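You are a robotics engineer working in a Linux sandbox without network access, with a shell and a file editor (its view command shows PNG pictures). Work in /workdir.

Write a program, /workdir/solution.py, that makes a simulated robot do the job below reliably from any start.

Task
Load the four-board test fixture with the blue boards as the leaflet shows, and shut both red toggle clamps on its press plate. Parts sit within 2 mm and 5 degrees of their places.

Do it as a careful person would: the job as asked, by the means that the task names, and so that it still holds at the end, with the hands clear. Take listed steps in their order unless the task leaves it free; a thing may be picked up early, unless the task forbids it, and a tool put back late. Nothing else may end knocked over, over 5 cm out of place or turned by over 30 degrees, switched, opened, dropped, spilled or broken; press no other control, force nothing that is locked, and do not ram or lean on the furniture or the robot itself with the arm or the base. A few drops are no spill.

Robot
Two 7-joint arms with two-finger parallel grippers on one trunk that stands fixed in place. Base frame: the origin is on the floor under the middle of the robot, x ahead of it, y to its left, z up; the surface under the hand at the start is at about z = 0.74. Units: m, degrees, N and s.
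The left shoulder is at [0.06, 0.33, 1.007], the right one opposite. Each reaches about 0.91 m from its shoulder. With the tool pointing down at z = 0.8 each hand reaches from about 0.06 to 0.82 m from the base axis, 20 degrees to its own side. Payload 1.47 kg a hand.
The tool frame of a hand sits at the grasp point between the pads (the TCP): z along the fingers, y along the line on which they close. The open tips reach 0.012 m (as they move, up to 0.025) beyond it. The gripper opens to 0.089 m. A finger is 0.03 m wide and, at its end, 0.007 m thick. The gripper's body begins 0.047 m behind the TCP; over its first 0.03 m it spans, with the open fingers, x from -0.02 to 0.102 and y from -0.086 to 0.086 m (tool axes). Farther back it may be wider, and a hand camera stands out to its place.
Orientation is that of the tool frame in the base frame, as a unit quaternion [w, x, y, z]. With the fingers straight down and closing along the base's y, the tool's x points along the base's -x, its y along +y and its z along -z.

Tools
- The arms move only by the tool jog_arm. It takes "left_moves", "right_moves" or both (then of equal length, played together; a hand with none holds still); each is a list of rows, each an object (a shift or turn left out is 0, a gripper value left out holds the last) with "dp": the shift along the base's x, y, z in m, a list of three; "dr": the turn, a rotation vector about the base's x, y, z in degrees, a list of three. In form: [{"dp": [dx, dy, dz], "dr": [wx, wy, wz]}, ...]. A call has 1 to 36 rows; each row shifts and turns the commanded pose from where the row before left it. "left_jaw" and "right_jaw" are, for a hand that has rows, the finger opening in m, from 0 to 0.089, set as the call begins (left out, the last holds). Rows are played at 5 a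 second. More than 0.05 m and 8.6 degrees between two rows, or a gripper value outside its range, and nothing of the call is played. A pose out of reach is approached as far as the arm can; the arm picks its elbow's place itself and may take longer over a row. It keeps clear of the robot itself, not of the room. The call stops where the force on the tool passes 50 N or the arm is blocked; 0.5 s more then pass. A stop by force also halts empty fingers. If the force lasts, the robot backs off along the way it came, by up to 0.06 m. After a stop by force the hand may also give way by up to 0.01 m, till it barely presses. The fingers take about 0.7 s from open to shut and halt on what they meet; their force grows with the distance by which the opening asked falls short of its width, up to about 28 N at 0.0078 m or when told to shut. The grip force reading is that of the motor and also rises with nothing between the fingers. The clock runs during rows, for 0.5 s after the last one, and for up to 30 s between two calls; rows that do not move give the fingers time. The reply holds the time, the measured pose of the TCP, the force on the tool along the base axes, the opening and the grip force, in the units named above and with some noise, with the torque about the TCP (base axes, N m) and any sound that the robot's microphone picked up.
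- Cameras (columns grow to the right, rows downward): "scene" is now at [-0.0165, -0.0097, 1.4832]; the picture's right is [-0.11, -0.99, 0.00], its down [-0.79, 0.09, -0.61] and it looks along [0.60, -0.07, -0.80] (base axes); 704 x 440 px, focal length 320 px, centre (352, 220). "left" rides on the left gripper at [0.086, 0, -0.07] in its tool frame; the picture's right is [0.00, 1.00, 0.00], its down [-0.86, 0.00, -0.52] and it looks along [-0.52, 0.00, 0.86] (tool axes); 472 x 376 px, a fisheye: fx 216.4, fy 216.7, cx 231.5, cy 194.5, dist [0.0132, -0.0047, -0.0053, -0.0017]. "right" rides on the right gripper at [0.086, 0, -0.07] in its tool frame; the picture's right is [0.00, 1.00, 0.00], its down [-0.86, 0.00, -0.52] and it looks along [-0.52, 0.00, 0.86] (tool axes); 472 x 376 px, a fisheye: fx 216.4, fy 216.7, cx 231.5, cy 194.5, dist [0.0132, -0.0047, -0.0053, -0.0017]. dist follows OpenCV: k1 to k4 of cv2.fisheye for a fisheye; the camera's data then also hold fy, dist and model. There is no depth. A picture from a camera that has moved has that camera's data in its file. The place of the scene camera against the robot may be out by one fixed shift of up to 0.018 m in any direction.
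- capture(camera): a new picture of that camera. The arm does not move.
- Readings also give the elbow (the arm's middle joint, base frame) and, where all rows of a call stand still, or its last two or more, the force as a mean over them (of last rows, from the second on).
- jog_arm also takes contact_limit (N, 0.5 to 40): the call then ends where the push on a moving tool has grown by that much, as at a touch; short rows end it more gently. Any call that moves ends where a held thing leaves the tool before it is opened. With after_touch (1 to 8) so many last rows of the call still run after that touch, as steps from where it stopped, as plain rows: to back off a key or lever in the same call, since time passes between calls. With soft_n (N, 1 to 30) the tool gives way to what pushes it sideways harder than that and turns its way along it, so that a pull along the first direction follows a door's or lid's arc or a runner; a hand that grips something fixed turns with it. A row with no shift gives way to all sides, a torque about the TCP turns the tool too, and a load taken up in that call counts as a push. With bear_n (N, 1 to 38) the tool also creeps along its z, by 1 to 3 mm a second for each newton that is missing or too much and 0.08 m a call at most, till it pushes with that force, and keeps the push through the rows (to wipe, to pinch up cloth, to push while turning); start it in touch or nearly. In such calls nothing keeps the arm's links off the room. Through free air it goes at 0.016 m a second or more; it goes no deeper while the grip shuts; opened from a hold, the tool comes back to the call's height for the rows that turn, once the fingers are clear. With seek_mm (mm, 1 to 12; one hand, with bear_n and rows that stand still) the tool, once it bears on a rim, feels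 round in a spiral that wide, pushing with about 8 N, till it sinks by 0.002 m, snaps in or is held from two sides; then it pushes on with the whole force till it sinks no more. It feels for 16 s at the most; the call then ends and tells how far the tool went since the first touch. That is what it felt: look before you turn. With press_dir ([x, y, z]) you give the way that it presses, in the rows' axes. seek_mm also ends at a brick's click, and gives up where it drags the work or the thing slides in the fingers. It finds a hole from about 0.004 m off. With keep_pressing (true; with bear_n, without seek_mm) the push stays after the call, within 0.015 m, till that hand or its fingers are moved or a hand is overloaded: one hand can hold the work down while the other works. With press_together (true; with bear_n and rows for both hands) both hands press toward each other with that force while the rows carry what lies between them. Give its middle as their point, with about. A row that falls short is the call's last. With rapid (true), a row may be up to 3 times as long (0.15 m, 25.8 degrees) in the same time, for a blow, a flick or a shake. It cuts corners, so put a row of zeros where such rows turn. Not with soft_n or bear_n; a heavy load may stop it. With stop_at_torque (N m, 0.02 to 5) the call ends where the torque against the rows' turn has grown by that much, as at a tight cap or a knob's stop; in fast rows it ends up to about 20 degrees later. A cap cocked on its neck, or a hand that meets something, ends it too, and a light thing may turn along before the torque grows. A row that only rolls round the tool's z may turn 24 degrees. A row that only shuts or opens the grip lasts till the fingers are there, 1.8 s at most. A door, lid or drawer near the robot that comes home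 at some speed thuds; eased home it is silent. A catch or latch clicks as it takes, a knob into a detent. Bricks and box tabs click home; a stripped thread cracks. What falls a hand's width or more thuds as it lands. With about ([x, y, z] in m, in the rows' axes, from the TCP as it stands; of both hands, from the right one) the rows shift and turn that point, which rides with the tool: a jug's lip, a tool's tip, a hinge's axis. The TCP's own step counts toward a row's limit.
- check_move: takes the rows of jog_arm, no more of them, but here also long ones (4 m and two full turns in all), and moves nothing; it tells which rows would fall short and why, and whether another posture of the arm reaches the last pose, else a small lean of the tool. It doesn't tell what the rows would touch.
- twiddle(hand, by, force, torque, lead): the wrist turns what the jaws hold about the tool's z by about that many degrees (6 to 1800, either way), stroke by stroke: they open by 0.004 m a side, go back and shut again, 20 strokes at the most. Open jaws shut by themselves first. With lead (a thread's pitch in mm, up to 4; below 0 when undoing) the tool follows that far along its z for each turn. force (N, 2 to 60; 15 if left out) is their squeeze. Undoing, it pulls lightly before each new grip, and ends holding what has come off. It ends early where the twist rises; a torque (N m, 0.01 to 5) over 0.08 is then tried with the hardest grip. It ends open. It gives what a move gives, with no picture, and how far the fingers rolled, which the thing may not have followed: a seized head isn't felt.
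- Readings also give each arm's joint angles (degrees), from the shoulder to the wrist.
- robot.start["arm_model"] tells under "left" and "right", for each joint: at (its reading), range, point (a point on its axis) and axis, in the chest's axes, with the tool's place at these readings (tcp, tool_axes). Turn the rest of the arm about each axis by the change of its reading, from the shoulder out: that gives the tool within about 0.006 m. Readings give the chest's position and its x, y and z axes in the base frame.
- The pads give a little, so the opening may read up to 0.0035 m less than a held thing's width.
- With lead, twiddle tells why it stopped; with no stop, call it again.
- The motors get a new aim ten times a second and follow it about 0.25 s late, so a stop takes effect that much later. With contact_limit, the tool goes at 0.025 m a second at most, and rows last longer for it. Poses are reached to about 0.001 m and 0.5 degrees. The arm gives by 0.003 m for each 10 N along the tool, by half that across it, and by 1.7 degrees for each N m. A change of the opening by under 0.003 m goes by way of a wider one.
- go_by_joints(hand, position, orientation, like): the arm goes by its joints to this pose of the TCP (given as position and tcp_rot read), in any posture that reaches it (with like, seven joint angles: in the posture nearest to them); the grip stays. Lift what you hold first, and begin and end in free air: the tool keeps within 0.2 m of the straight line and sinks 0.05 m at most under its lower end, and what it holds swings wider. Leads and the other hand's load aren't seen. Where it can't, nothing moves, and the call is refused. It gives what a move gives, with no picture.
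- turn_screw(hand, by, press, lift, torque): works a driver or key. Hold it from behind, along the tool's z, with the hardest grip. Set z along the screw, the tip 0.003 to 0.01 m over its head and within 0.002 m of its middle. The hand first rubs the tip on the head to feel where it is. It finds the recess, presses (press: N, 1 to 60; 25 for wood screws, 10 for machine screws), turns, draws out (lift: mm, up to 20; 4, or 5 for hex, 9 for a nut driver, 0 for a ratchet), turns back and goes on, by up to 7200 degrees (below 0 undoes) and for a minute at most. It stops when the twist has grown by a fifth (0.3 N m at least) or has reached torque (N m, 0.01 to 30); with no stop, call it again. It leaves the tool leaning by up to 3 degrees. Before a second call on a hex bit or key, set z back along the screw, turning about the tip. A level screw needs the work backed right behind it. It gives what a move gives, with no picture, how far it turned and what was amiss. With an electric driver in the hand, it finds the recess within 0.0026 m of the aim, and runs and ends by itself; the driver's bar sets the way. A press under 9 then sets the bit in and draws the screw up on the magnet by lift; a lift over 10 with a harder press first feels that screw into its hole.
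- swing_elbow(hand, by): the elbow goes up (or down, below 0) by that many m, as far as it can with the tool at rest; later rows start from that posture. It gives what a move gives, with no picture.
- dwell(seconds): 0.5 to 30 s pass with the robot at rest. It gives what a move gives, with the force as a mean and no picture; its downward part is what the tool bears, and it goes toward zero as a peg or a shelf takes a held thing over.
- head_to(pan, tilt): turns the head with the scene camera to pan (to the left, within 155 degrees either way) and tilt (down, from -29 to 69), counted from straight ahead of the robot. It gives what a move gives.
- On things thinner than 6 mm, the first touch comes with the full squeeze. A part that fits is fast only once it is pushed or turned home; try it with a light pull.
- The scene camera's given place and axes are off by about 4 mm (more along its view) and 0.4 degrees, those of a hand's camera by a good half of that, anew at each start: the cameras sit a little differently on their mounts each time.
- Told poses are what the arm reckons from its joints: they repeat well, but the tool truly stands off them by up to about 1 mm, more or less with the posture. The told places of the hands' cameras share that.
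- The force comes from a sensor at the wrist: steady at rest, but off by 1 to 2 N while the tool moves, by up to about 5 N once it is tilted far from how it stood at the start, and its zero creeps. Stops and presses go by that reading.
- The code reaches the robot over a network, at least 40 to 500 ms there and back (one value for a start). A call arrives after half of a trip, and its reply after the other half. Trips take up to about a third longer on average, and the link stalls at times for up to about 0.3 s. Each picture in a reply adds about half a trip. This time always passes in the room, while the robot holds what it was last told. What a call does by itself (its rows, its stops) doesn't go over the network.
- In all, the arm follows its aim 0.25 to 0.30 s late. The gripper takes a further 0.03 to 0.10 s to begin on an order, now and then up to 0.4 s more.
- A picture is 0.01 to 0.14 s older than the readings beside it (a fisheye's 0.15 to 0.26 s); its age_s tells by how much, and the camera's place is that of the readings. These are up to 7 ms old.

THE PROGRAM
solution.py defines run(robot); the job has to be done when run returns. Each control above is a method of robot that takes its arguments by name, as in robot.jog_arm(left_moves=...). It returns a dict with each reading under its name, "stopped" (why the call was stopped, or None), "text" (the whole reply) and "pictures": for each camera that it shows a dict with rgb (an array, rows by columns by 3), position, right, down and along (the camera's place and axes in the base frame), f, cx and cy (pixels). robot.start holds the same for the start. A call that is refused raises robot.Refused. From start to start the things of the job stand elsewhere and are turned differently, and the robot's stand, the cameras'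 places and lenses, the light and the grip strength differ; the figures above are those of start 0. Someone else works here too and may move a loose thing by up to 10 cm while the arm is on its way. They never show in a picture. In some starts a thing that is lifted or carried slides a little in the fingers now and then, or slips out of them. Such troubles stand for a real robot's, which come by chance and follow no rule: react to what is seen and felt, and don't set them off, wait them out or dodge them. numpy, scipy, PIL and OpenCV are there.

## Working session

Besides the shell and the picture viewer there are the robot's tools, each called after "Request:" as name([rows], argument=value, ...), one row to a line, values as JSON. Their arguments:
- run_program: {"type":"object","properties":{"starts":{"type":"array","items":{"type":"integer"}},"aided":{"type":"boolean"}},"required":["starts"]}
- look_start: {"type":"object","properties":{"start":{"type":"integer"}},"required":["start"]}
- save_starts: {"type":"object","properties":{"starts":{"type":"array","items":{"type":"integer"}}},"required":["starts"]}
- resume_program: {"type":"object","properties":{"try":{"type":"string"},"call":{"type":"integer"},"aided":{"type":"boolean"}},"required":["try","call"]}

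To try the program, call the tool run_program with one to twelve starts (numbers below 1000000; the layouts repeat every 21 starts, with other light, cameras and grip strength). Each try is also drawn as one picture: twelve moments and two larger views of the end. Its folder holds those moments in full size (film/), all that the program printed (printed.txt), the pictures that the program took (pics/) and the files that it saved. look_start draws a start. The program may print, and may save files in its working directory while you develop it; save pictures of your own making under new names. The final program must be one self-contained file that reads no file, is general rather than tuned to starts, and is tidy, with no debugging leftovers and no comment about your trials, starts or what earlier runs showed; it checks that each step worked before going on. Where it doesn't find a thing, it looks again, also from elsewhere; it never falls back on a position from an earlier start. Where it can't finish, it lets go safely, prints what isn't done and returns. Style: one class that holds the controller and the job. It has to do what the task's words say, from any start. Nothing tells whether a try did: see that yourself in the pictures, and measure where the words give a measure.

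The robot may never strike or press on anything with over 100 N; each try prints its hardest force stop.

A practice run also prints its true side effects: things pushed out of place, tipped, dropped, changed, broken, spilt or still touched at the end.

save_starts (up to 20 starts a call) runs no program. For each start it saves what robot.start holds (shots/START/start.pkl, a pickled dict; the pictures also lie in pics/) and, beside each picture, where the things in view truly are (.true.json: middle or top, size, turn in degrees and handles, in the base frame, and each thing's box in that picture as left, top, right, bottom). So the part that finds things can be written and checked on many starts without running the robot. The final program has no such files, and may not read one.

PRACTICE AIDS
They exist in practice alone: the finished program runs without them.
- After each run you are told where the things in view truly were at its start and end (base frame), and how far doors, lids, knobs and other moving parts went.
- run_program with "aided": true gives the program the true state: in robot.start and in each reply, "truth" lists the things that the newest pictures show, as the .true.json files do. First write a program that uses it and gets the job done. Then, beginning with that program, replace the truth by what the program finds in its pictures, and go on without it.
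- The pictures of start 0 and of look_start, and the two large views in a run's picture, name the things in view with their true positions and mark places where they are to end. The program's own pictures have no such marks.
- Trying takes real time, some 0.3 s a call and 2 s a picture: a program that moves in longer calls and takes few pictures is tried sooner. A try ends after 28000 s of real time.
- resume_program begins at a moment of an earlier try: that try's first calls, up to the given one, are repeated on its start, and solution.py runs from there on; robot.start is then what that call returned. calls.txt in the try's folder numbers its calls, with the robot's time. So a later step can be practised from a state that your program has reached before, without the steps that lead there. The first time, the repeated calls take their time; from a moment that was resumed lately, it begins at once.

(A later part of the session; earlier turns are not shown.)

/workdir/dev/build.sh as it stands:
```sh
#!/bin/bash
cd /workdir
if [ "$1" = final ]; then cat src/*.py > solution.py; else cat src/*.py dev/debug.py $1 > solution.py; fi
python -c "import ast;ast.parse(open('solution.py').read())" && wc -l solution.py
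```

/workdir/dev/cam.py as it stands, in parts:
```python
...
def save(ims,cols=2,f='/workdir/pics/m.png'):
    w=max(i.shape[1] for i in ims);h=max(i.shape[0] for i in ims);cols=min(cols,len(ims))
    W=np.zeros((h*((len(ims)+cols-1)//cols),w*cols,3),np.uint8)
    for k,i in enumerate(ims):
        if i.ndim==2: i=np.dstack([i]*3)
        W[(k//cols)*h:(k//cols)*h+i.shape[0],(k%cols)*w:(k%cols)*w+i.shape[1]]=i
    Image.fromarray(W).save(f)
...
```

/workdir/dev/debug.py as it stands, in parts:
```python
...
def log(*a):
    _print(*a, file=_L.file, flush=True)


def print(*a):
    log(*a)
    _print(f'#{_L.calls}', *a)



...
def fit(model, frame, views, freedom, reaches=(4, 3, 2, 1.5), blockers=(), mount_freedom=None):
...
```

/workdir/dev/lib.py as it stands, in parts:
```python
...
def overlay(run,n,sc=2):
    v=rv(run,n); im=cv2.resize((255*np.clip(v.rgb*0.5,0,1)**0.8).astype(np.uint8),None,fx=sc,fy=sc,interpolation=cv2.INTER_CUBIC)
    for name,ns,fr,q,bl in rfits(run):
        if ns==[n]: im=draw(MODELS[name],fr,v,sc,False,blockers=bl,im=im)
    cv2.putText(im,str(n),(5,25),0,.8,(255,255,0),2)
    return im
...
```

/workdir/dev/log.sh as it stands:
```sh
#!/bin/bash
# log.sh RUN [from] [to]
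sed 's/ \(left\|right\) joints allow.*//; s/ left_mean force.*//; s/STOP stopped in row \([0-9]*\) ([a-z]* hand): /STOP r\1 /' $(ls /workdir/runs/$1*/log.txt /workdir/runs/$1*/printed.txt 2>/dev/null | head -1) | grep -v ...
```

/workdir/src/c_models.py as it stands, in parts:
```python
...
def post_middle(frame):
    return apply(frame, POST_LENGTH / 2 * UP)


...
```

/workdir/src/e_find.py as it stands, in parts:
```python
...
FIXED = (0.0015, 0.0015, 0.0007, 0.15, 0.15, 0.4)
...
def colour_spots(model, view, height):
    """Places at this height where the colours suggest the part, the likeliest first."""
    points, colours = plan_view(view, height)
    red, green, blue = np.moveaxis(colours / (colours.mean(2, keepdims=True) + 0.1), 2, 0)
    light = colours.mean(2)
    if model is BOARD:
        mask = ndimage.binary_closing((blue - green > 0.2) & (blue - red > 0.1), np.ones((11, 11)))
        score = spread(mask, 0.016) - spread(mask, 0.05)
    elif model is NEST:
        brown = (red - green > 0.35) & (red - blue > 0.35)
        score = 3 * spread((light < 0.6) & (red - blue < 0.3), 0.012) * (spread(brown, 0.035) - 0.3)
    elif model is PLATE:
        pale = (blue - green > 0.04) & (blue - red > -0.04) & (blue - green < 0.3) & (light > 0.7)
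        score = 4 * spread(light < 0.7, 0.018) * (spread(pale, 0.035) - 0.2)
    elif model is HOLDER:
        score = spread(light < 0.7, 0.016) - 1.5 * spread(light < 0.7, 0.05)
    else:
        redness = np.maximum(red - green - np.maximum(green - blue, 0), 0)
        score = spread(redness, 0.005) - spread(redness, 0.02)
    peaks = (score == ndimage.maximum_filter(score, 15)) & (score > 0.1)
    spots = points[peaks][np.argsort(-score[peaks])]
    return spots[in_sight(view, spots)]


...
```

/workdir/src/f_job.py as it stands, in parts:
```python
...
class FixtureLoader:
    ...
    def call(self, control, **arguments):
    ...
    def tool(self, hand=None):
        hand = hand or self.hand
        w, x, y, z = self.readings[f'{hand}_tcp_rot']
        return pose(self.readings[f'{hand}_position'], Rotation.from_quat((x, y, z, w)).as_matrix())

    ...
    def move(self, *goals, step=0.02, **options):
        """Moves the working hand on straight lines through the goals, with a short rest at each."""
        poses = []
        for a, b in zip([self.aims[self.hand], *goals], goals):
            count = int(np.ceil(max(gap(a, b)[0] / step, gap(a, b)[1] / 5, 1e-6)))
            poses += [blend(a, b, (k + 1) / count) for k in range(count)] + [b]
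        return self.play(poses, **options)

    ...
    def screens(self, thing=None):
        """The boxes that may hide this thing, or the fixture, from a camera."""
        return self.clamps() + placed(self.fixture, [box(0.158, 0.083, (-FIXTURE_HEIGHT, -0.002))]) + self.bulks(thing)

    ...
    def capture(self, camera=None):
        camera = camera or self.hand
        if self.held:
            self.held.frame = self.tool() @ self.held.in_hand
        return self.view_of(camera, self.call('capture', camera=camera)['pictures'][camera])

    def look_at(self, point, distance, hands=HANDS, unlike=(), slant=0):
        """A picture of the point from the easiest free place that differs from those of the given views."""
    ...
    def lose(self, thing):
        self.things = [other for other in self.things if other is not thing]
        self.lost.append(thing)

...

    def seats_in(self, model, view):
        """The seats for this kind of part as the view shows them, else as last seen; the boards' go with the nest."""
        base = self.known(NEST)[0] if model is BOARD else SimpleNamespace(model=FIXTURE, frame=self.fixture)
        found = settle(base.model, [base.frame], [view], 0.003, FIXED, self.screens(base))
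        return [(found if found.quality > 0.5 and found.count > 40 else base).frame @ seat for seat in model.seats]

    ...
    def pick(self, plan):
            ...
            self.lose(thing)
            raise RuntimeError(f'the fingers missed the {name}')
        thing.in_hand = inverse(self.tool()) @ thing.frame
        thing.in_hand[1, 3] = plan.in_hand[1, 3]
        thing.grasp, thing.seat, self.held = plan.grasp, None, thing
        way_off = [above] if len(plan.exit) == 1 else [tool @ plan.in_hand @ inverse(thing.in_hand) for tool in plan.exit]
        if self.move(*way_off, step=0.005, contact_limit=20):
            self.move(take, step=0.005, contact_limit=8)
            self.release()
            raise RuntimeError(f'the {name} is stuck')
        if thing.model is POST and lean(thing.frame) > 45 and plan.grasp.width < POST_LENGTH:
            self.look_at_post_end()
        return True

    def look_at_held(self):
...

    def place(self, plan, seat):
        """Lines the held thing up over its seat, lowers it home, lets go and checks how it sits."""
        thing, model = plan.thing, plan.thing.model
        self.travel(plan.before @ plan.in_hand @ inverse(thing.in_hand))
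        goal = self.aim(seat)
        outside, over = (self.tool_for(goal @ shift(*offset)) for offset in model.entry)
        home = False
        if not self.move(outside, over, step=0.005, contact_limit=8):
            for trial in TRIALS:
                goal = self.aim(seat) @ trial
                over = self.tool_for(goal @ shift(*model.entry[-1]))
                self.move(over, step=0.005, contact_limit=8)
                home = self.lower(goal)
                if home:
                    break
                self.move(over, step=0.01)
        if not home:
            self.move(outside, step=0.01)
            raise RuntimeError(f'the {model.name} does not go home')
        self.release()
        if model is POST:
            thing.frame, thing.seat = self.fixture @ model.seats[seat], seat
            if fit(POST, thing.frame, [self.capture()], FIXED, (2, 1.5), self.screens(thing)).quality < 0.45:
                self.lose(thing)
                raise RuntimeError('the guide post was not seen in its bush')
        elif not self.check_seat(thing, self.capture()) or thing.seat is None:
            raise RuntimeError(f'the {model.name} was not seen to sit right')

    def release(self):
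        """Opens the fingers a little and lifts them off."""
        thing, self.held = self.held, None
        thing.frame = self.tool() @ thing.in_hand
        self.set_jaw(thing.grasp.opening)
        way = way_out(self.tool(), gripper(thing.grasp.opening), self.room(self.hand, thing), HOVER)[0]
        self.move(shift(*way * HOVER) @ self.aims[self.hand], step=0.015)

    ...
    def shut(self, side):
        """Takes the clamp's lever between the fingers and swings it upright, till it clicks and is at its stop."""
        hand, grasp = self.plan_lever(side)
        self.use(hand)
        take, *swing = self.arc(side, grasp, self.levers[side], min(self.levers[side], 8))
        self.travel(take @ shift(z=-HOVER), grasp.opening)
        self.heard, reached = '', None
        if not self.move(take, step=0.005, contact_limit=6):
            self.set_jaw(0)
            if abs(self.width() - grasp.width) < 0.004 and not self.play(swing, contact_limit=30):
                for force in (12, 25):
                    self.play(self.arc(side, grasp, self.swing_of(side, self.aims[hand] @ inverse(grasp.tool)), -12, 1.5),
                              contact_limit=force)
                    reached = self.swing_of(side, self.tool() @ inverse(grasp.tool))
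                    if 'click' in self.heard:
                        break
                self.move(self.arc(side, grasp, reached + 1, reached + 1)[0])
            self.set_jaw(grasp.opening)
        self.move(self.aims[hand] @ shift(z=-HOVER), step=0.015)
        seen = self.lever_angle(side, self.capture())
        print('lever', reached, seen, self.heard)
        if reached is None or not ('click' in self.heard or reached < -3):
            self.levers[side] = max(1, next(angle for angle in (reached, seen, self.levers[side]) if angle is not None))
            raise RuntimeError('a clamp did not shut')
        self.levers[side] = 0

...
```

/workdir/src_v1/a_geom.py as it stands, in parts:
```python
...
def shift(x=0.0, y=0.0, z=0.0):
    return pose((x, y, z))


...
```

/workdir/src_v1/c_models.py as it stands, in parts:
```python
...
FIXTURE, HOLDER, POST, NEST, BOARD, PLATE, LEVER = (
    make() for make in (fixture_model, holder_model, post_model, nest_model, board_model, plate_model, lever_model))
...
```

```bash
cd /workdir; cat > dev/t20.py <<'E'
import re,glob,numpy as np
np.set_printoptions(precision=2,suppress=True,linewidth=200)
rows={}
for d in sorted(glob.glob('runs/016*'))+sorted(glob.glob('runs/013*')):
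    t=open(d+'/log.txt').read()
    for m in re.finditer(r'== place ([a-z ]+) \(call(.*?)== release',t,re.S):
        offs=[np.array(o.split(),float) for o in re.findall(r'off \[([^\]]*)\]',m.group(2))]
        if 'STOP' in m.group(2) or len(offs)<4: continue
        rows.setdefault(m.group(1),[]).append(np.array(offs[-4:])[:,:2].ravel())
for k,v in rows.items():
    v=np.array(v); print(k,len(v))
    if k!='board': print(v)
    print(' rms',np.sqrt((v**2).mean(0)),' last-minus-over',np.sqrt(((v[:,6:]-v[:,2:4])**2).mean(0)),' last-minus-aim',np.sqrt(((v[:,6:]-v[:,4:6])**2).mean(0)))
E
python dev/t20.py
```

```text
guide post 15
[[-0.2 -0.6  0.2 -0.9  0.4 -0.9  0.8 -0.3]
 [-1.3 -0.2 -0.4 -0.1 -0.4 -0.2 -0.3 -0.5]
 [-1.8  0.7 -0.8  0.8 -1.4  0.8 -0.7 -0.2]
 [-1.3 -0.  -0.7 -1.  -0.4 -0.9 -0.1 -0.8]
 [ 0.5  0.2  0.3 -0.   0.1  0.1  0.1  0.2]
 [-1.   0.9 -0.4 -0.6 -0.3 -0.6  0.2 -0.6]
 [-2.1  2.1 -1.1  0.7 -1.   0.6 -0.7  0.3]
 [-0.8  0.1 -0.6 -0.3 -0.4 -0.5 -0.1 -0.4]
 [ 1.8 -3.1  0.5 -1.1  0.5 -1.2  0.3 -0.8]
 [ 0.5 -1.5  0.1 -0.3 -0.1  0.1  0.1  0. ]
 [-0.9 -1.1 -0.1 -1.   0.1 -1.1 -0.1 -0.3]
 [ 0.1 -0.3 -0.3 -0.1 -0.3  0.   0.2 -0.4]
 [-0.8  0.2 -0.5  0.3 -0.5  0.6  0.2  0.8]
 [ 0.2 -0.1 -0.2 -0.3 -0.1 -0.2 -0.1 -0. ]
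 [ 0.4  1.5 -0.2  0.2  0.3 -0.1 -0.2  0.4]]
 rms [1.1  1.2  0.51 0.63 0.54 0.65 0.37 0.47]  last-minus-over [0.39 0.44]  last-minus-aim [0.39 0.44]
probe nest 9
[[ 1.2  0.  -0.6 -0.4 -0.3 -0.5  0.4 -0.2]
 [ 0.2  1.5  0.   0.5  0.3  0.1  0.7  0.6]
 [ 1.2 -0.4  0.3  0.   0.2  0.2  0.7 -0.9]
 [ 0.1 -0.6 -0.1 -0.1  0.3 -0.4  0.5 -0.4]
 [ 0.8 -0.2  0.6  0.   0.8 -0.1  0.8  0.2]
 [ 0.5  0.2  0.3  0.5 -0.1  0.3 -0.1  0.2]
 [ 0.7  1.2  0.6  0.9  1.2  0.   1.   0.7]
 [-0.4 -0.1 -0.1 -0.5 -0.2 -0.6 -0.   0.2]
 [ 0.5  0.8 -0.5 -0.2  0.3 -0.7  0.   0.1]]
 rms [0.72 0.74 0.41 0.44 0.53 0.4  0.58 0.47]  last-minus-over [0.54 0.43]  last-minus-aim [0.35 0.62]
board 32
 rms [0.59 0.71 0.39 0.44 0.4  0.49 0.49 0.33]  last-minus-over [0.4  0.32]  last-minus-aim [0.38 0.39]
press plate 10
[[-1.  -0.4  0.3 -0.5  0.  -0.2  0.4 -0.4]
 [-0.2  1.3  0.   1.8  0.1  1.7 -0.2  1.7]
 [-0.  -0.4  0.8 -1.4  0.4 -0.8  0.9 -0.3]
 [ 0.1 -0.1 -0.5 -0.5 -0.7 -0.3 -0.2 -0.3]
 [-0.6 -0.1 -0.3  0.  -0.8  0.6  0.5  0.5]
 [-0.5 -0.1  0.5 -0.3  0.3 -0.5  0.2  0.1]
 [-0.9 -0.6 -0.4 -0.2  0.2 -0.6  0.4 -0.5]
 [ 0.2  0.5  0.2 -0.5  0.7  0.1  0.3  0. ]
 [-0.1 -0.1  0.7  0.6  0.7  0.4  1.   0.3]
 [ 0.7 -0.8  0.3  0.1  0.4 -0.1  0.1 -0.2]]
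 rms [0.55 0.57 0.46 0.8  0.51 0.69 0.51 0.62]  last-minus-over [0.41 0.47]  last-minus-aim [0.53 0.26]
```

```bash
cd /workdir; for d in runs/016*; do echo "=== $d"; awk '/== place guide post/{p=1} /== install|== search/{p=0} p' $d/log.txt | grep -E 'fit guide|STOP|held_by|Trouble|== place' | sed 's/ \(left\|right\) joints allow.*//; s/ j\[[-0-9 ]*\]//; s/STOP stopped in row \([0-9]*\) ([a-z]* hand): /STOP r\1 /; s/  */ /g' | cut -c1-170; done
```

```text
=== runs/016_start64
== place guide post (call 29)
 #36 t98.6 jog r r30 {'contact_limit': 8} -> [689. 101.6 852.8] w10.1 F[0.2, -0.9, -0.4] STOP r21 the force on the tool changed by as much as was asked; the commanded pos
== held_by_bush (call 37)
 fit guide post v[16] q0.72 n21 [690.5 105.4 764.5] yaw -90.05 lean 0.01 moved [0.7 0.2 0. ] [-0. 0. -0.]
== place guide post (call 52)
 fit guide post v[20] q0.83 n54 [ 690.1 -106.4 764.5] yaw -90.04 lean 0.01 moved [ 0.5 -0. -0. ] [-0. 0. 0.]
=== runs/016_start72
== place guide post (call 29)
 #36 t106.8 jog r r30 {'contact_limit': 8} -> [741.8 -2. 854.7] w9.9 F[-0.3, -0.2, 0.8] STOP r20 the force on the tool changed by as much as was asked; the commanded pose
== held_by_bush (call 37)
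 fit guide post v[16] q0.26 n8 [742.2 5.3 764.5] yaw -90.48 lean 0.00 moved [-0.1 0.3 -0. ] [-0. -0. 0.]
Trouble: the guide post was not seen in its bush.
== place guide post (call 72)
 fit guide post v[29] q0.92 n59 [ 739.9 -205.7 764.6] yaw -90.48 lean 0.01 moved [-1.1 -0.3 0.1] [ 0. -0. -0.]
=== runs/016_start73
== place guide post (call 34)
 fit guide post v[14] q0.00 n0 [689.5 207.2 764.5] yaw -89.88 lean 0.00 moved [0. 0. 0.] [0. 0. 0.]
Trouble: the guide post was not seen in its bush.
== place guide post (call 85)
 fit guide post v[27] q0.86 n56 [690.4 -5.3 764.4] yaw -89.88 lean 0.01 moved [ 0.5 0.4 -0.1] [-0. 0. -0.]
=== runs/016_start77
== place guide post (call 31)
 fit guide post v[15] q0.70 n45 [739.1 157.1 764.6] yaw -89.75 lean 0.01 moved [0.2 0.7 0.1] [-0. 0. -0.]
== place guide post (call 46)
 fit guide post v[19] q0.81 n52 [739.3 -54.2 764.5] yaw -89.74 lean 0.00 moved [-0.5 -0.1 -0. ] [ 0. -0. 0.]
=== runs/016_start79
== place guide post (call 31)
 fit guide post v[14] q0.00 n0 [690.2 207.1 764.5] yaw -89.95 lean 0.00 moved [0. 0. 0.] [0. 0. 0.]
Trouble: the guide post was not seen in its bush.
== place guide post (call 75)
 fit guide post v[27] q0.83 n54 [690.7 -4.5 764.4] yaw -89.95 lean 0.01 moved [-0.4 0.2 -0.1] [-0. -0. -0.]
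=== runs/016_start80
== place guide post (call 29)
 fit guide post v[14] q0.83 n53 [739.6 6.4 764.2] yaw -90.01 lean 0.01 moved [ 0.3 -0.1 -0.3] [ 0. 0. -0.]
== place guide post (call 44)
 fit guide post v[18] q0.82 n53 [ 740.4 -205. 764.4] yaw -90.01 lean 0.01 moved [-0.3 0.8 -0.1] [-0. -0. -0.]
=== runs/016_start82
== place guide post (call 31)
 #38 t97.6 jog r r30 {'contact_limit': 8} -> [690.5 201.1 852.9] w10.1 F[0.2, 0.0, 0.4] STOP r22 the force on the tool changed by as much as was asked; the commanded pose
== held_by_bush (call 39)
 fit guide post v[16] q0.00 n0 [689.5 206.4 764.5] yaw -89.83 lean 0.00 moved [0. 0. 0.] [0. 0. 0.]
Trouble: the guide post was not seen in its bush.
== place guide post (call 83)
 fit guide post v[29] q0.85 n55 [690.3 -5.8 764.4] yaw -89.83 lean 0.01 moved [ 0.2 0.2 -0.1] [-0. 0. -0.]
=== runs/016_start83
== place guide post (call 35)
 fit guide post v[16] q0.88 n56 [739.8 156.9 764.5] yaw -89.95 lean 0.01 moved [-0.5 -0.6 0. ] [ 0. -0. 0.]
== place guide post (call 50)
 fit guide post v[20] q0.86 n56 [740.8 -55.9 764.4] yaw -89.95 lean 0.01 moved [ 0.3 0.2 -0.1] [-0. 0. -0.]
=== runs/016_start86
== place guide post (call 35)
 #42 t114.8 jog r r30 {'contact_limit': 8} -> [739.5 51.5 852.2] w9.9 F[-0.3, -1.5, -0.9] STOP r22 the force on the tool changed by as much as was asked; the commanded po
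== held_by_bush (call 43)
 fit guide post v[18] q0.92 n59 [741.2 55.9 764.5] yaw -90.15 lean 0.01 moved [-0.1 -0.5 0. ] [ 0. -0. 0.]
== place guide post (call 58)
 fit guide post v[22] q0.91 n59 [ 740.2 -156.7 764.6] yaw -90.15 lean 0.02 moved [ 0.5 -0.9 0.1] [ 0. 0. -0.]
=== runs/016_start95
== place guide post (call 30)
 #37 t103.3 jog r r30 {'contact_limit': 8} -> [689. 151.7 852.1] w9.9 F[-1.2, -0.3, -0.6] STOP r21 the force on the tool changed by as much as was asked; the commanded po
== held_by_bush (call 38)
 fit guide post v[16] q0.73 n22 [690. 155.1 764.5] yaw -90.02 lean 0.01 moved [ 0.7 -0.3 0. ] [ 0. 0. -0.]
== place guide post (call 53)
 fit guide post v[20] q0.77 n50 [690.5 -56.1 764.5] yaw -90.02 lean 0.01 moved [-0.2 0.3 -0. ] [-0. 0. -0.]
```

```bash
cd /workdir; W=230 dev/log.sh 016_start64 29 46; echo; W=230 dev/log.sh 016_start86 36 50; echo; W=230 dev/log.sh 016_start73 34 45; cat dev/ov.py
```

```text
 #29 t79.4 jog r r10 {'contact_limit': 20} -> [ 754.8 -279.1 861.5] w10.1 F[0.2, -0.1, -0.5]
== place guide post (call 29)
 #30 t87.4 jog r r36 {} -> [700.4 34.2 887.2] w10.1 F[0.1, 0.1, -0.4]
 #31 t90.3 jog r r11 {} -> [688.7 102.6 883.5] w10.1 F[-0.2, -0.3, -0.4]
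 #32 picture v11 right
 fit fixture v[11] q1.00 n49 [638.3 -0.2 781.9] yaw -89.99 lean 0.01 moved [ 0.3 0.1 -0.1] [0. 0. 0.1]
 #33 t92.4 jog r r6 {'contact_limit': 8} -> [689.1 101.5 869.9] w10.1 F[-0.2, -0.2, -0.7]
 #34 picture v12 right
 fit fixture v[12] q0.97 n37 [638.1 -0. 781.9] yaw -89.95 lean 0.01 moved [ 0.1 -0.1 -0.1] [0. 0. 0.1]
 #35 t93.7 jog r r2 {'contact_limit': 8} -> [689.1 101.7 870.1] w10.1 F[0.0, -0.1, -0.8]
 #36 t98.6 jog r r30 {'contact_limit': 8} -> [689. 101.6 852.8] w10.1 F[0.2, -0.9, -0.4] STOP r21 the force on the tool changed by as much as was asked; the commanded pose now lies on the row's line, as far along as the tool got s
 #37 picture v13 right
== held_by_bush (call 37)
 #38 t99.8 jog r r2 {} -> [689.2 102.5 856.3] w10.1 F[0.1, -0.2, -0.4]
 #39 t101.5 jog r r5 {'contact_limit': 4} -> [692.6 101.4 856. ] w10.1 F[-0.1, -0.4, -0.6]
 #40 t102.8 jog r r3 {} -> [689. 102. 856.6] w10.1 F[0.1, -0.1, -0.3]
 #41 t104.0 jog r r3 {} -> [689.3 101.7 871.1] w10.1 F[-0.3, 0.2, -0.5]
 #42 picture v14 right
 fit fixture v[14] q1.00 n39 [638.2 -0. 781.9] yaw -89.92 lean 0.00 moved [ 0.2 0. -0.1] [-0. -0. 0.1]
 #43 t105.4 jog r r2 {'contact_limit': 8} -> [689.1 101.8 870.8] w10.1 F[0.0, -0.1, -1.1]
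 #44 t112.0 jog r r30 {'contact_limit': 8} -> [688.8 102.1 836.7] w10.1 F[-0.5, -0.5, 1.8]
 #45 picture v15 right
== release (call 45)
 #46 t113.5 jog r r2 {'right_jaw': 0.026} -> [688.9 102. 835.9] w25.9 F[0.0, 0.2, -0.2]

 #36 t101.0 jog r r36 {} -> [ 740.9 -158.4 903. ] w9.9 F[-0.5, -1.4, -0.4]
 #37 t106.7 jog r r26 {} -> [741.4 51.4 884.5] w9.9 F[-0.6, -1.3, -0.5]
 #38 picture v13 right
 fit fixture v[13] q0.99 n154 [688.5 -49.9 781.9] yaw -90.14 lean 0.05 moved [-0.2 -0.9 -0.1] [0. 0. 0.]
 #39 t108.7 jog r r6 {'contact_limit': 8} -> [739.5 51.8 871.3] w9.9 F[0.1, -1.4, -0.6]
 #40 picture v14 right
 fit fixture v[14] q0.98 n161 [688.4 -50.2 781.6] yaw -90.16 lean 0.05 moved [ 0.1 -1. -0.4] [ 0. -0. -0.]
 #41 t109.8 jog r r2 {'contact_limit': 8} -> [739.5 51.6 871.1] w9.9 F[-0.1, -1.3, -0.7]
 #42 t114.8 jog r r30 {'contact_limit': 8} -> [739.5 51.5 852.2] w9.9 F[-0.3, -1.5, -0.9] STOP r22 the force on the tool changed by as much as was asked; the commanded pose now lies on the row's line, as far along as the tool got 
 #43 picture v15 right
== held_by_bush (call 43)
 #44 t115.8 jog r r2 {} -> [739.5 51.3 855.6] w9.9 F[-0.5, -1.3, -0.7]
 #45 t117.6 jog r r6 {'contact_limit': 4} -> [735.2 52.8 856. ] w9.9 F[-0.2, -1.2, -1.0]
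 #46 t118.8 jog r r3 {} -> [739.5 51.7 856.1] w9.9 F[-0.3, -1.3, -0.8]
 #47 t119.9 jog r r3 {} -> [738.7 50.9 871.5] w9.9 F[-0.3, -1.2, -0.7]
 #48 picture v16 right
 fit fixture v[16] q0.99 n163 [688.7 -50.3 781.3] yaw -90.14 lean 0.02 moved [ 0.2 -0.7 -0.7] [ 0. -0. 0.]
 #49 t121.0 jog r r2 {'contact_limit': 8} -> [739.3 50.7 870.5] w9.9 F[-0.4, -1.3, -0.6]
 #50 t127.6 jog r r30 {'contact_limit': 8} -> [739.6 50.6 836.4] w9.9 F[-0.3, -1.3, 0.7]

 #34 t87.3 jog r r11 {'contact_limit': 20} -> [ 755.9 -180.7 861.4] w10.0 F[-0.2, 0.0, -0.6]
== place guide post (call 34)
 #35 t95.4 jog r r36 {} -> [698.9 133. 886.9] w10.0 F[0.1, -0.4, -0.3]
 #36 t98.3 jog r r11 {} -> [685.9 201.9 883.7] w10.0 F[-0.1, -0.2, -0.3]
 #37 picture v11 right
 fit fixture v[11] q1.00 n37 [638.3 101.4 781.8] yaw -89.89 lean 0.02 moved [-0.4 0.6 -0.2] [ 0. -0. -0.]
 #38 t100.6 jog r r6 {'contact_limit': 8} -> [686.9 202. 869.9] w10.0 F[-0.1, -0.2, -0.2]
 #39 picture v12 right
 fit fixture v[12] q0.92 n45 [638.2 101.1 782. ] yaw -89.91 lean 0.01 moved [-0.1 0.5 -0. ] [ 0. 0. -0.]
 #40 t102.1 jog r r2 {'contact_limit': 8} -> [686.9 202.1 869.8] w10.0 F[-0.1, -0.1, -0.4]
 #41 t108.9 jog r r30 {'contact_limit': 8} -> [687.6 201.1 836.2] w10.0 F[1.7, 0.1, 1.7]
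 #42 picture v13 right
== release (call 42)
 #43 t110.5 jog r r2 {'right_jaw': 0.026} -> [687.3 201.2 835.2] w26.0 F[-0.1, 0.0, 0.0]
 #44 t112.3 jog r r5 {} -> [702.8 201.9 879.6] w26.0 F[0.1, 0.0, 0.0]
 #45 picture v14 right
 fit guide post v[14] q0.00 n0 [689.5 207.2 764.5] yaw -89.88 lean 0.00 moved [0. 0. 0.] [0. 0. 0.]
Trouble: the guide post was not seen in its bush.
== search_post (call 45)
exec(open('/workdir/dev/lib.py').read())
a=sys.argv[1:]; run,sc,cols=a[0],float(a[1]),int(a[2])
save([overlay(run,int(n),sc)[:int(330*sc)] for n in a[3:]],cols)
```

```bash
cd /workdir; cat > dev/t21.py <<'E'
exec(open('/workdir/dev/lib.py').read())
save([overlay(r,n,1.3) for r,n in (('016_start72',16),('016_start73',14),('016_start79',14),('016_start82',16),('016_start64',16),('016_start95',16))],3)
E
python dev/t21.py
```

```text
(no output)
```

View /workdir/pics/m.png

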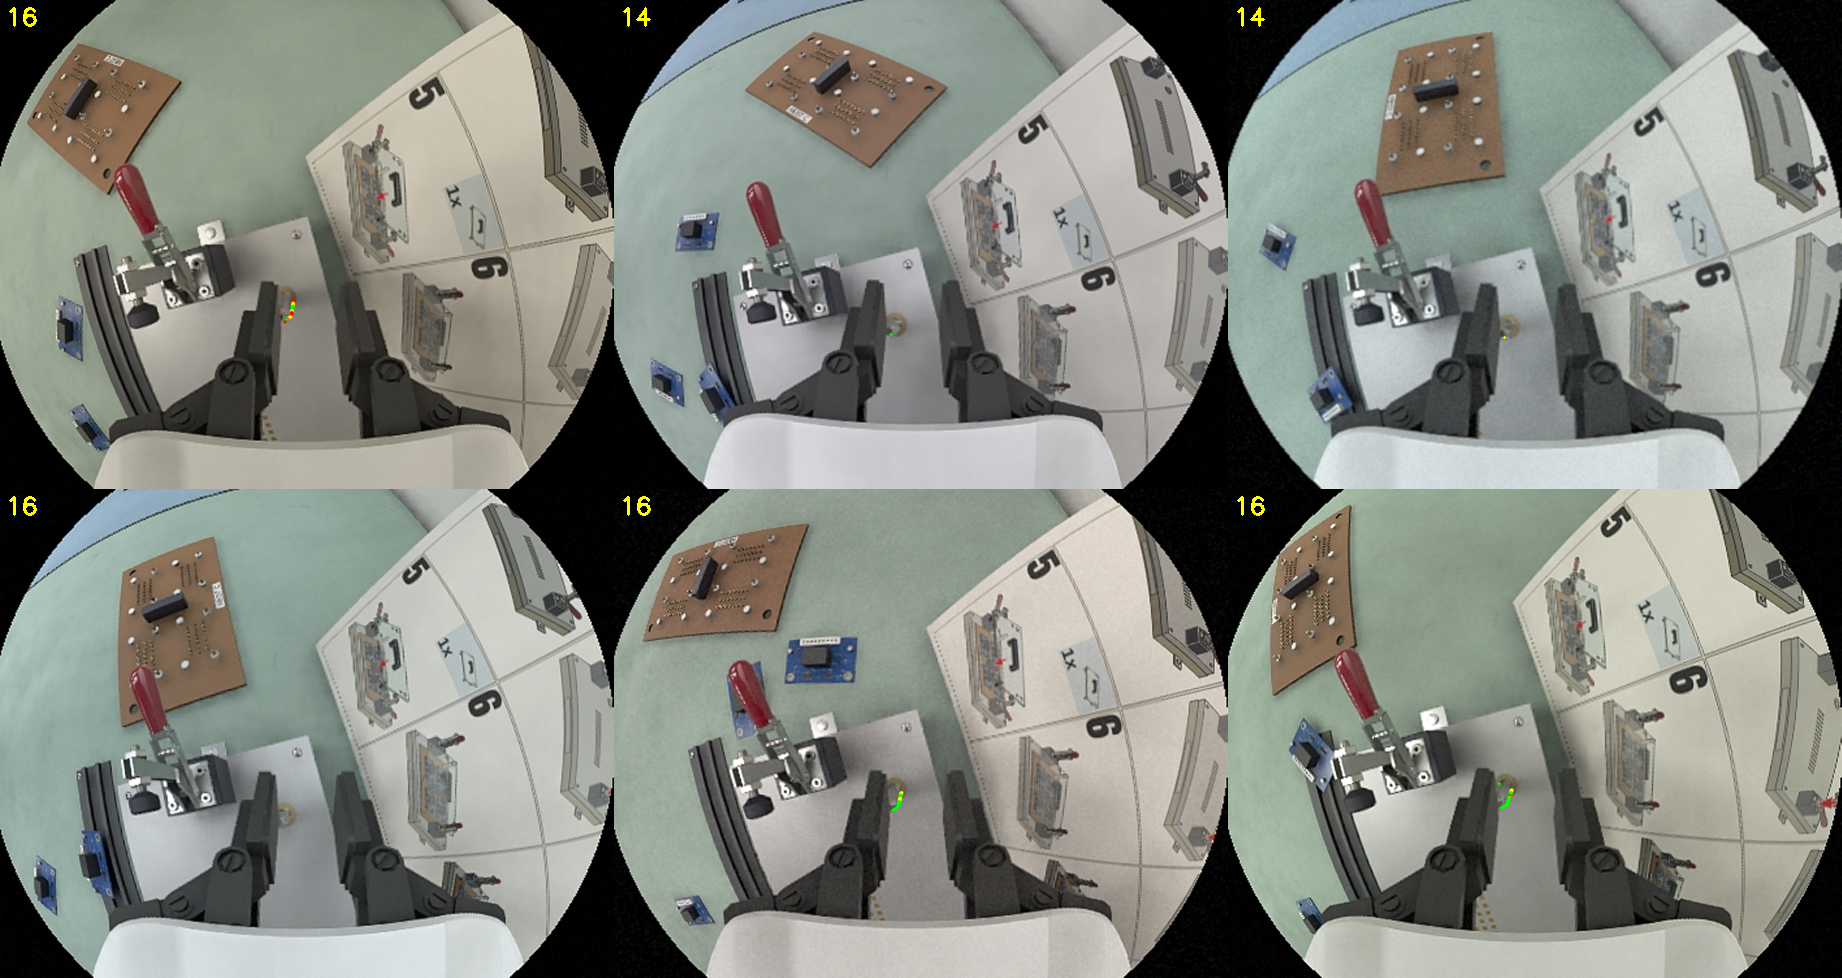

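```bash
cd /workdir; python - <<'E'
import re
p='src/f_job.py'; s=open(p).read()
s=s.replace('''        self.release()
        if model is POST:
            thing.frame, thing.seat = self.fixture @ model.seats[seat], seat
            if fit(POST, thing.frame, [self.capture()], FIXED, (2, 1.5), self.screens(thing)).quality < 0.45:
                self.lose(thing)
''','''        if model is PLATE:
            self.centre(goal)
        self.release()
        if model is POST:
            thing.frame, thing.seat = self.fixture @ model.seats[seat], seat
            if not (self.shows_post(thing, self.capture())
                    or self.shows_post(thing, self.look_at(post_middle(thing.frame), 0.2, [self.hand], slant=40))):
                self.lose(thing)
''')
s=s.replace('''    def place(self, plan, seat):''','''    def centre(self, goal):
        """Slides the held thing, which is home but has some play, to the middle of its seat."""
        for _ in range(3):
            miss = (goal - self.tool() @ self.held.in_hand)[:2, 3]
            if np.linalg.norm(miss) < 0.0006 or self.move(shift(*miss) @ self.aims[self.hand], contact_limit=4):
                break

    def place(self, plan, seat):''')
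s=s.replace('''    def seats_in(self, model, view):''','''    def shows_post(self, post, view):
        return bool(view) and fit(POST, post.frame, [view], FIXED, (2, 1.5), self.screens(post)).quality > 0.45

    def seats_in(self, model, view):''')
s=s.replace("        print('lever', reached, seen, self.heard)\n","")
open(p,'w').write(s)
E
grep -n "goal = self.aim(seat) @ trial" -B3 -A12 src/f_job.py
```

```text
669-        home = False
670-        if not self.move(outside, over, step=0.005, contact_limit=8):
671-            for trial in TRIALS:
672:                goal = self.aim(seat) @ trial
673-                over = self.tool_for(goal @ shift(*model.entry[-1]))
674-                self.move(over, step=0.005, contact_limit=8)
675-                home = self.lower(goal)
676-                if home:
677-                    break
678-                self.move(over, step=0.01)
679-        if not home:
680-            self.move(outside, step=0.01)
681-            raise RuntimeError(f'the {model.name} does not go home')
682-        if model is PLATE:
683-            self.centre(goal)
684-        self.release()
```

```bash
cd /workdir; grep -l "Trouble" runs/*/printed.txt | while read f; do echo "$f: $(grep Trouble $f | cut -c1-70 | tr '\n' '|' | cut -c1-300)"; done; cat dev/inj3.py dev/inj2.py
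```

```text
runs/011_start17/printed.txt: #159 Trouble: the board does not go home.|#213 Trouble: the press plate was not seen to sit right.|#249 Trouble: a probe nest was not found.|#274 Trouble: a probe nest was not found.|#299 Trouble: a probe nest was not found.|#324 Trouble: a probe nest was not found.|#350 Trouble: a probe nest was no
runs/011_start19/printed.txt: #56 Trouble: the probe nest slipped out of the fingers.|#79 Trouble: the board slipped out of the fingers.|#128 Trouble: the board was not seen to sit right.|#165 Trouble: the press plate was not seen to sit right.|
runs/011_start22/printed.txt: #158 Trouble: the press plate was not seen to sit right.|
runs/011_start31/printed.txt: #57 Trouble: the probe nest slipped out of the fingers.|#61 Trouble: the probe nest is no longer where it was.|#68 Trouble: the probe nest slipped out of the fingers.|#164 Trouble: the press plate was not seen to sit right.|
runs/014_start42/printed.txt: #32 Trouble: the guide post slipped out of the fingers.|#58 Trouble: the left hand has no clear way.|#59 Trouble: the guide post slipped out of the fingers.|#88 Trouble: injected drop.|#115 Trouble: a guide post was not found.|#141 Trouble: the right hand has no clear way.|#151 Trouble: the left han
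runs/014_start43/printed.txt: #33 Trouble: injected drop.|#87 Trouble: injected drop.|
runs/014_start44/printed.txt: #38 Trouble: injected drop.|
runs/014_start45/printed.txt: #37 Trouble: injected drop.|#98 Trouble: injected drop.|#120 Trouble: there is no way to grasp the guide post.|#120 Trouble: there is no way to grasp the guide post.|#120 Trouble: there is no way to grasp the guide post.|#120 Trouble: there is no way to grasp the guide post.|#120 Trouble: there is n
runs/014_start46/printed.txt: #33 Trouble: injected drop.|#100 Trouble: injected drop.|#100 Trouble: the right hand has no clear way.|#100 Trouble: the right hand has no clear way.|#100 Trouble: the right hand has no clear way.|#100 Trouble: the right hand has no clear way.|#100 Trouble: the right hand has no clear way.|
runs/014_start47/printed.txt: #32 Trouble: injected drop.|#86 Trouble: there is no way to grasp the guide post.|#86 Trouble: there is no way to grasp the guide post.|#86 Trouble: there is no way to grasp the guide post.|#86 Trouble: there is no way to grasp the guide post.|#86 Trouble: there is no way to grasp the guide post.|#8
runs/014_start49/printed.txt: #33 Trouble: injected drop.|#58 Trouble: the guide post slipped out of the fingers.|#79 Trouble: there is no way to grasp the guide post.|#79 Trouble: there is no way to grasp the guide post.|#79 Trouble: there is no way to grasp the guide post.|#79 Trouble: there is no way to grasp the guide post.|
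runs/014_start52/printed.txt: #38 Trouble: injected drop.|#95 Trouble: injected drop.|#145 Trouble: the left hand has no clear way.|
runs/015_start42/printed.txt: #34 Trouble: injected drop.|#70 Trouble: there is no way to grasp the guide post.|#70 Trouble: there is no way to grasp the guide post.|#70 Trouble: there is no way to grasp the guide post.|#70 Trouble: there is no way to grasp the guide post.|#70 Trouble: there is no way to grasp the guide post.|
runs/015_start44/printed.txt: #38 Trouble: injected drop.|#90 Trouble: injected drop.|#109 Trouble: there is no way to grasp the guide post.|#109 Trouble: there is no way to grasp the guide post.|#109 Trouble: there is no way to grasp the guide post.|#109 Trouble: there is no way to grasp the guide post.|
runs/015_start45/printed.txt: #37 Trouble: injected drop.|#70 Trouble: a guide post was not found.|#102 Trouble: a guide post was not found.|#137 Trouble: there is no way to grasp the guide post.|#137 Trouble: there is no way to grasp the guide post.|#137 Trouble: there is no way to grasp the guide post.|
runs/015_start46/printed.txt: #34 Trouble: injected drop.|#54 Trouble: there is no way to grasp the guide post.|#54 Trouble: there is no way to grasp the guide post.|#54 Trouble: there is no way to grasp the guide post.|#54 Trouble: there is no way to grasp the guide post.|#54 Trouble: there is no way to grasp the guide post.|
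runs/015_start52/printed.txt: #38 Trouble: injected drop.|#90 Trouble: injected drop.|#110 Trouble: there is no way to grasp the guide post.|#110 Trouble: there is no way to grasp the guide post.|#110 Trouble: there is no way to grasp the guide post.|#110 Trouble: there is no way to grasp the guide post.|
runs/015_start53/printed.txt: #34 Trouble: injected drop.|#176 Trouble: the guide post does not go home.|#193 Trouble: the fingers missed the guide post.|#214 Trouble: there is no way to grasp the guide post.|#214 Trouble: there is no way to grasp the guide post.|#214 Trouble: there is no way to grasp the guide post.|
runs/015_start55/printed.txt: #34 Trouble: injected drop.|#77 Trouble: injected drop.|#97 Trouble: there is no way to grasp the guide post.|#97 Trouble: there is no way to grasp the guide post.|#97 Trouble: there is no way to grasp the guide post.|#97 Trouble: there is no way to grasp the guide post.|
runs/015_start57/printed.txt: #33 Trouble: injected drop.|#53 Trouble: there is no way to grasp the guide post.|#53 Trouble: there is no way to grasp the guide post.|#53 Trouble: there is no way to grasp the guide post.|#53 Trouble: there is no way to grasp the guide post.|#53 Trouble: there is no way to grasp the guide post.|
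runs/016_start72/printed.txt: #48 Trouble: the guide post was not seen in its bush.|
runs/016_start73/printed.txt: #45 Trouble: the guide post was not seen in its bush.|
runs/016_start79/printed.txt: #42 Trouble: the guide post was not seen in its bush.|
runs/016_start82/printed.txt: #50 Trouble: the guide post was not seen in its bush.|


import zlib as _zl
class Drops(Debug):
    """Drops posts on the way, then lets the job recover."""
    def place(self, plan, seat):
        thing = plan.thing
        if self.drops_left <= 0 or not self.armed or plan.grasp.cost:
            self.armed = True
            return super().place(plan, seat)
        self.drops_left -= 1
        self.armed = False
        goal = plan.before @ plan.in_hand @ inverse(thing.in_hand)
        rows = self.way(self.hand, self.aims[self.hand], goal, self.width(), thing, thing.in_hand)
        if rows is None:
            return super().place(plan, seat)
        n = int(self.rng.uniform(0.05, 1) * len(rows)) + 1
        self.play(rows[:n])
        if self.rng.random() < 0.75:
            a = self.rng.uniform(0, 360)
            t = self.aims[self.hand]
            self.move(shift(*t[:3, 3]) @ turn('z', a) @ turn('x', self.rng.uniform(10, 18)) @ turn('z', -a) @ pose(rotation=t[:3, :3]))
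        thing.frame = self.tool() @ thing.in_hand
        self.held = None
        self.play([self.aims[self.hand]] * 6, thing.grasp.width + 0.012)
        print('DROP', _show(inverse(self.fixture) @ thing.frame))
        self.lose(thing)
        raise RuntimeError('injected drop')

    def call(self, control, **a):
        reply = super().call(control, **a)
        if control == 'capture':
            for t in reply.get('truth', []):
                if 'guide post' in t['name']:
                    log('      TRUTH', t['name'], t['centre'], t['yaw'], t['tilt'])
        return reply

    def note(self, model, frame):
        super().note(model, frame)
        if model is POST:
            log('NOTED', np.round(post_middle(frame), 4), 'way', np.round(frame[:3, 2], 2))

    def step(self):
        if self.fixture is not None and POST not in self.unfinished():
            return False
        return super().step()

    def run(self):
        self.rng = np.random.default_rng(_zl.crc32(np.ascontiguousarray(self.robot.start['pictures']['scene']['rgb']).tobytes()))
        self.drops_left, self.armed = 2, True
        super().run()


MOST_TROUBLES = 6
Debug = Drops


import zlib as _zl
class Drops(Debug):
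    def place(self, plan, seat):
        thing = plan.thing
        goal = plan.before @ plan.in_hand @ inverse(thing.in_hand)
        rows = self.way(self.hand, self.aims[self.hand], goal, self.width(), thing, thing.in_hand)
        n = int(self.rng.uniform(0, 1)  * len(rows)) + 1
        self.play(rows[:n])
        if self.rng.random() < 0.55:
            a = self.rng.uniform(0, 360)
            t = self.aims[self.hand]
            self.move(shift(*t[:3, 3]) @ turn('z', a) @ turn('x', self.rng.uniform(5, 14)) @ turn('z', -a) @ pose(rotation=t[:3, :3]))
        frame = self.tool() @ thing.in_hand
        self.held = None
        self.play([self.aims[self.hand]] * 6, thing.grasp.width + 0.006)
        log('DROP', _show(frame))
        self.move(shift(z=0.04) @ self.tool())
        self.lose(thing)
        after = []
        for ref in self.references:
            try:
                self.use('right')
                self.travel(ref.told @ inverse(CAMERA), WIDE)
                after.append((ref.n, self.capture().n))
            except RuntimeError as e:
                print(e)
        self.use(None)
        head = self.capture('scene')
        for t in self.readings.get('truth', []):
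            pass
        posts = [t for t in self.seen if 'guide post' in t['name']]
        others = [apply(p.frame, 0.0365 * UP) for p in self.known(POST)]
        posts.sort(key=lambda t: -min([np.linalg.norm(np.array(t['centre']) - o) for o in others] + [1]))
        t = posts[0]
        c = np.array(t['centre'])
        if min([np.linalg.norm(c - o) for o in others] + [1]) < 0.004:
            c = apply(frame, 0 * UP) * (1, 1, 0) + (0, 0, 0.75)
            t = None
        thing.frame = shift(*c - 0.0365 * UP) if not t or t['tilt'] < 45 else shift(*c) @ turn('z', t['yaw'] - 90) @ turn('y', 90) @ shift(z=-0.0365)
        thing.seat = seat
        self.things.append(thing)
        self.lost = []
        close = [v.n for v in self.look_round(c, CLOSE_UP, 20 if t and t['tilt'] > 45 else 45)]
        log('TRUTH', t and (t['centre'], t['yaw'], t['tilt']))
        self.cases.append(dict(drop=frame, after=after, head=head.n, close=close, truth=t, posts=[t for t in self.seen if 'guide post' in t['name']]))
        _pk.dump(self.cases, open('cases.pkl', 'wb'))
        self.seen = []

    def call(self, control, **a):
        reply = super().call(control, **a)
        if control == 'capture':
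            self.seen = self.seen + reply.get('truth', [])
        if control == 'jog_arm' and self.held:
            self.seen = []
        return reply

    def run(self):
        self.rng = np.random.default_rng(_zl.crc32(np.ascontiguousarray(self.robot.start['pictures']['scene']['rgb']).tobytes()))
        self.cases, self.seen = [], []
        self.survey()
        for _ in range(2):
            try:
                self.install(POST)
            except RuntimeError as e:
                print(e)
                break


Debug = Drops
```

```bash
cd /workdir; dev/build.sh dev/inj3.py
```

```text
1902 solution.py
```

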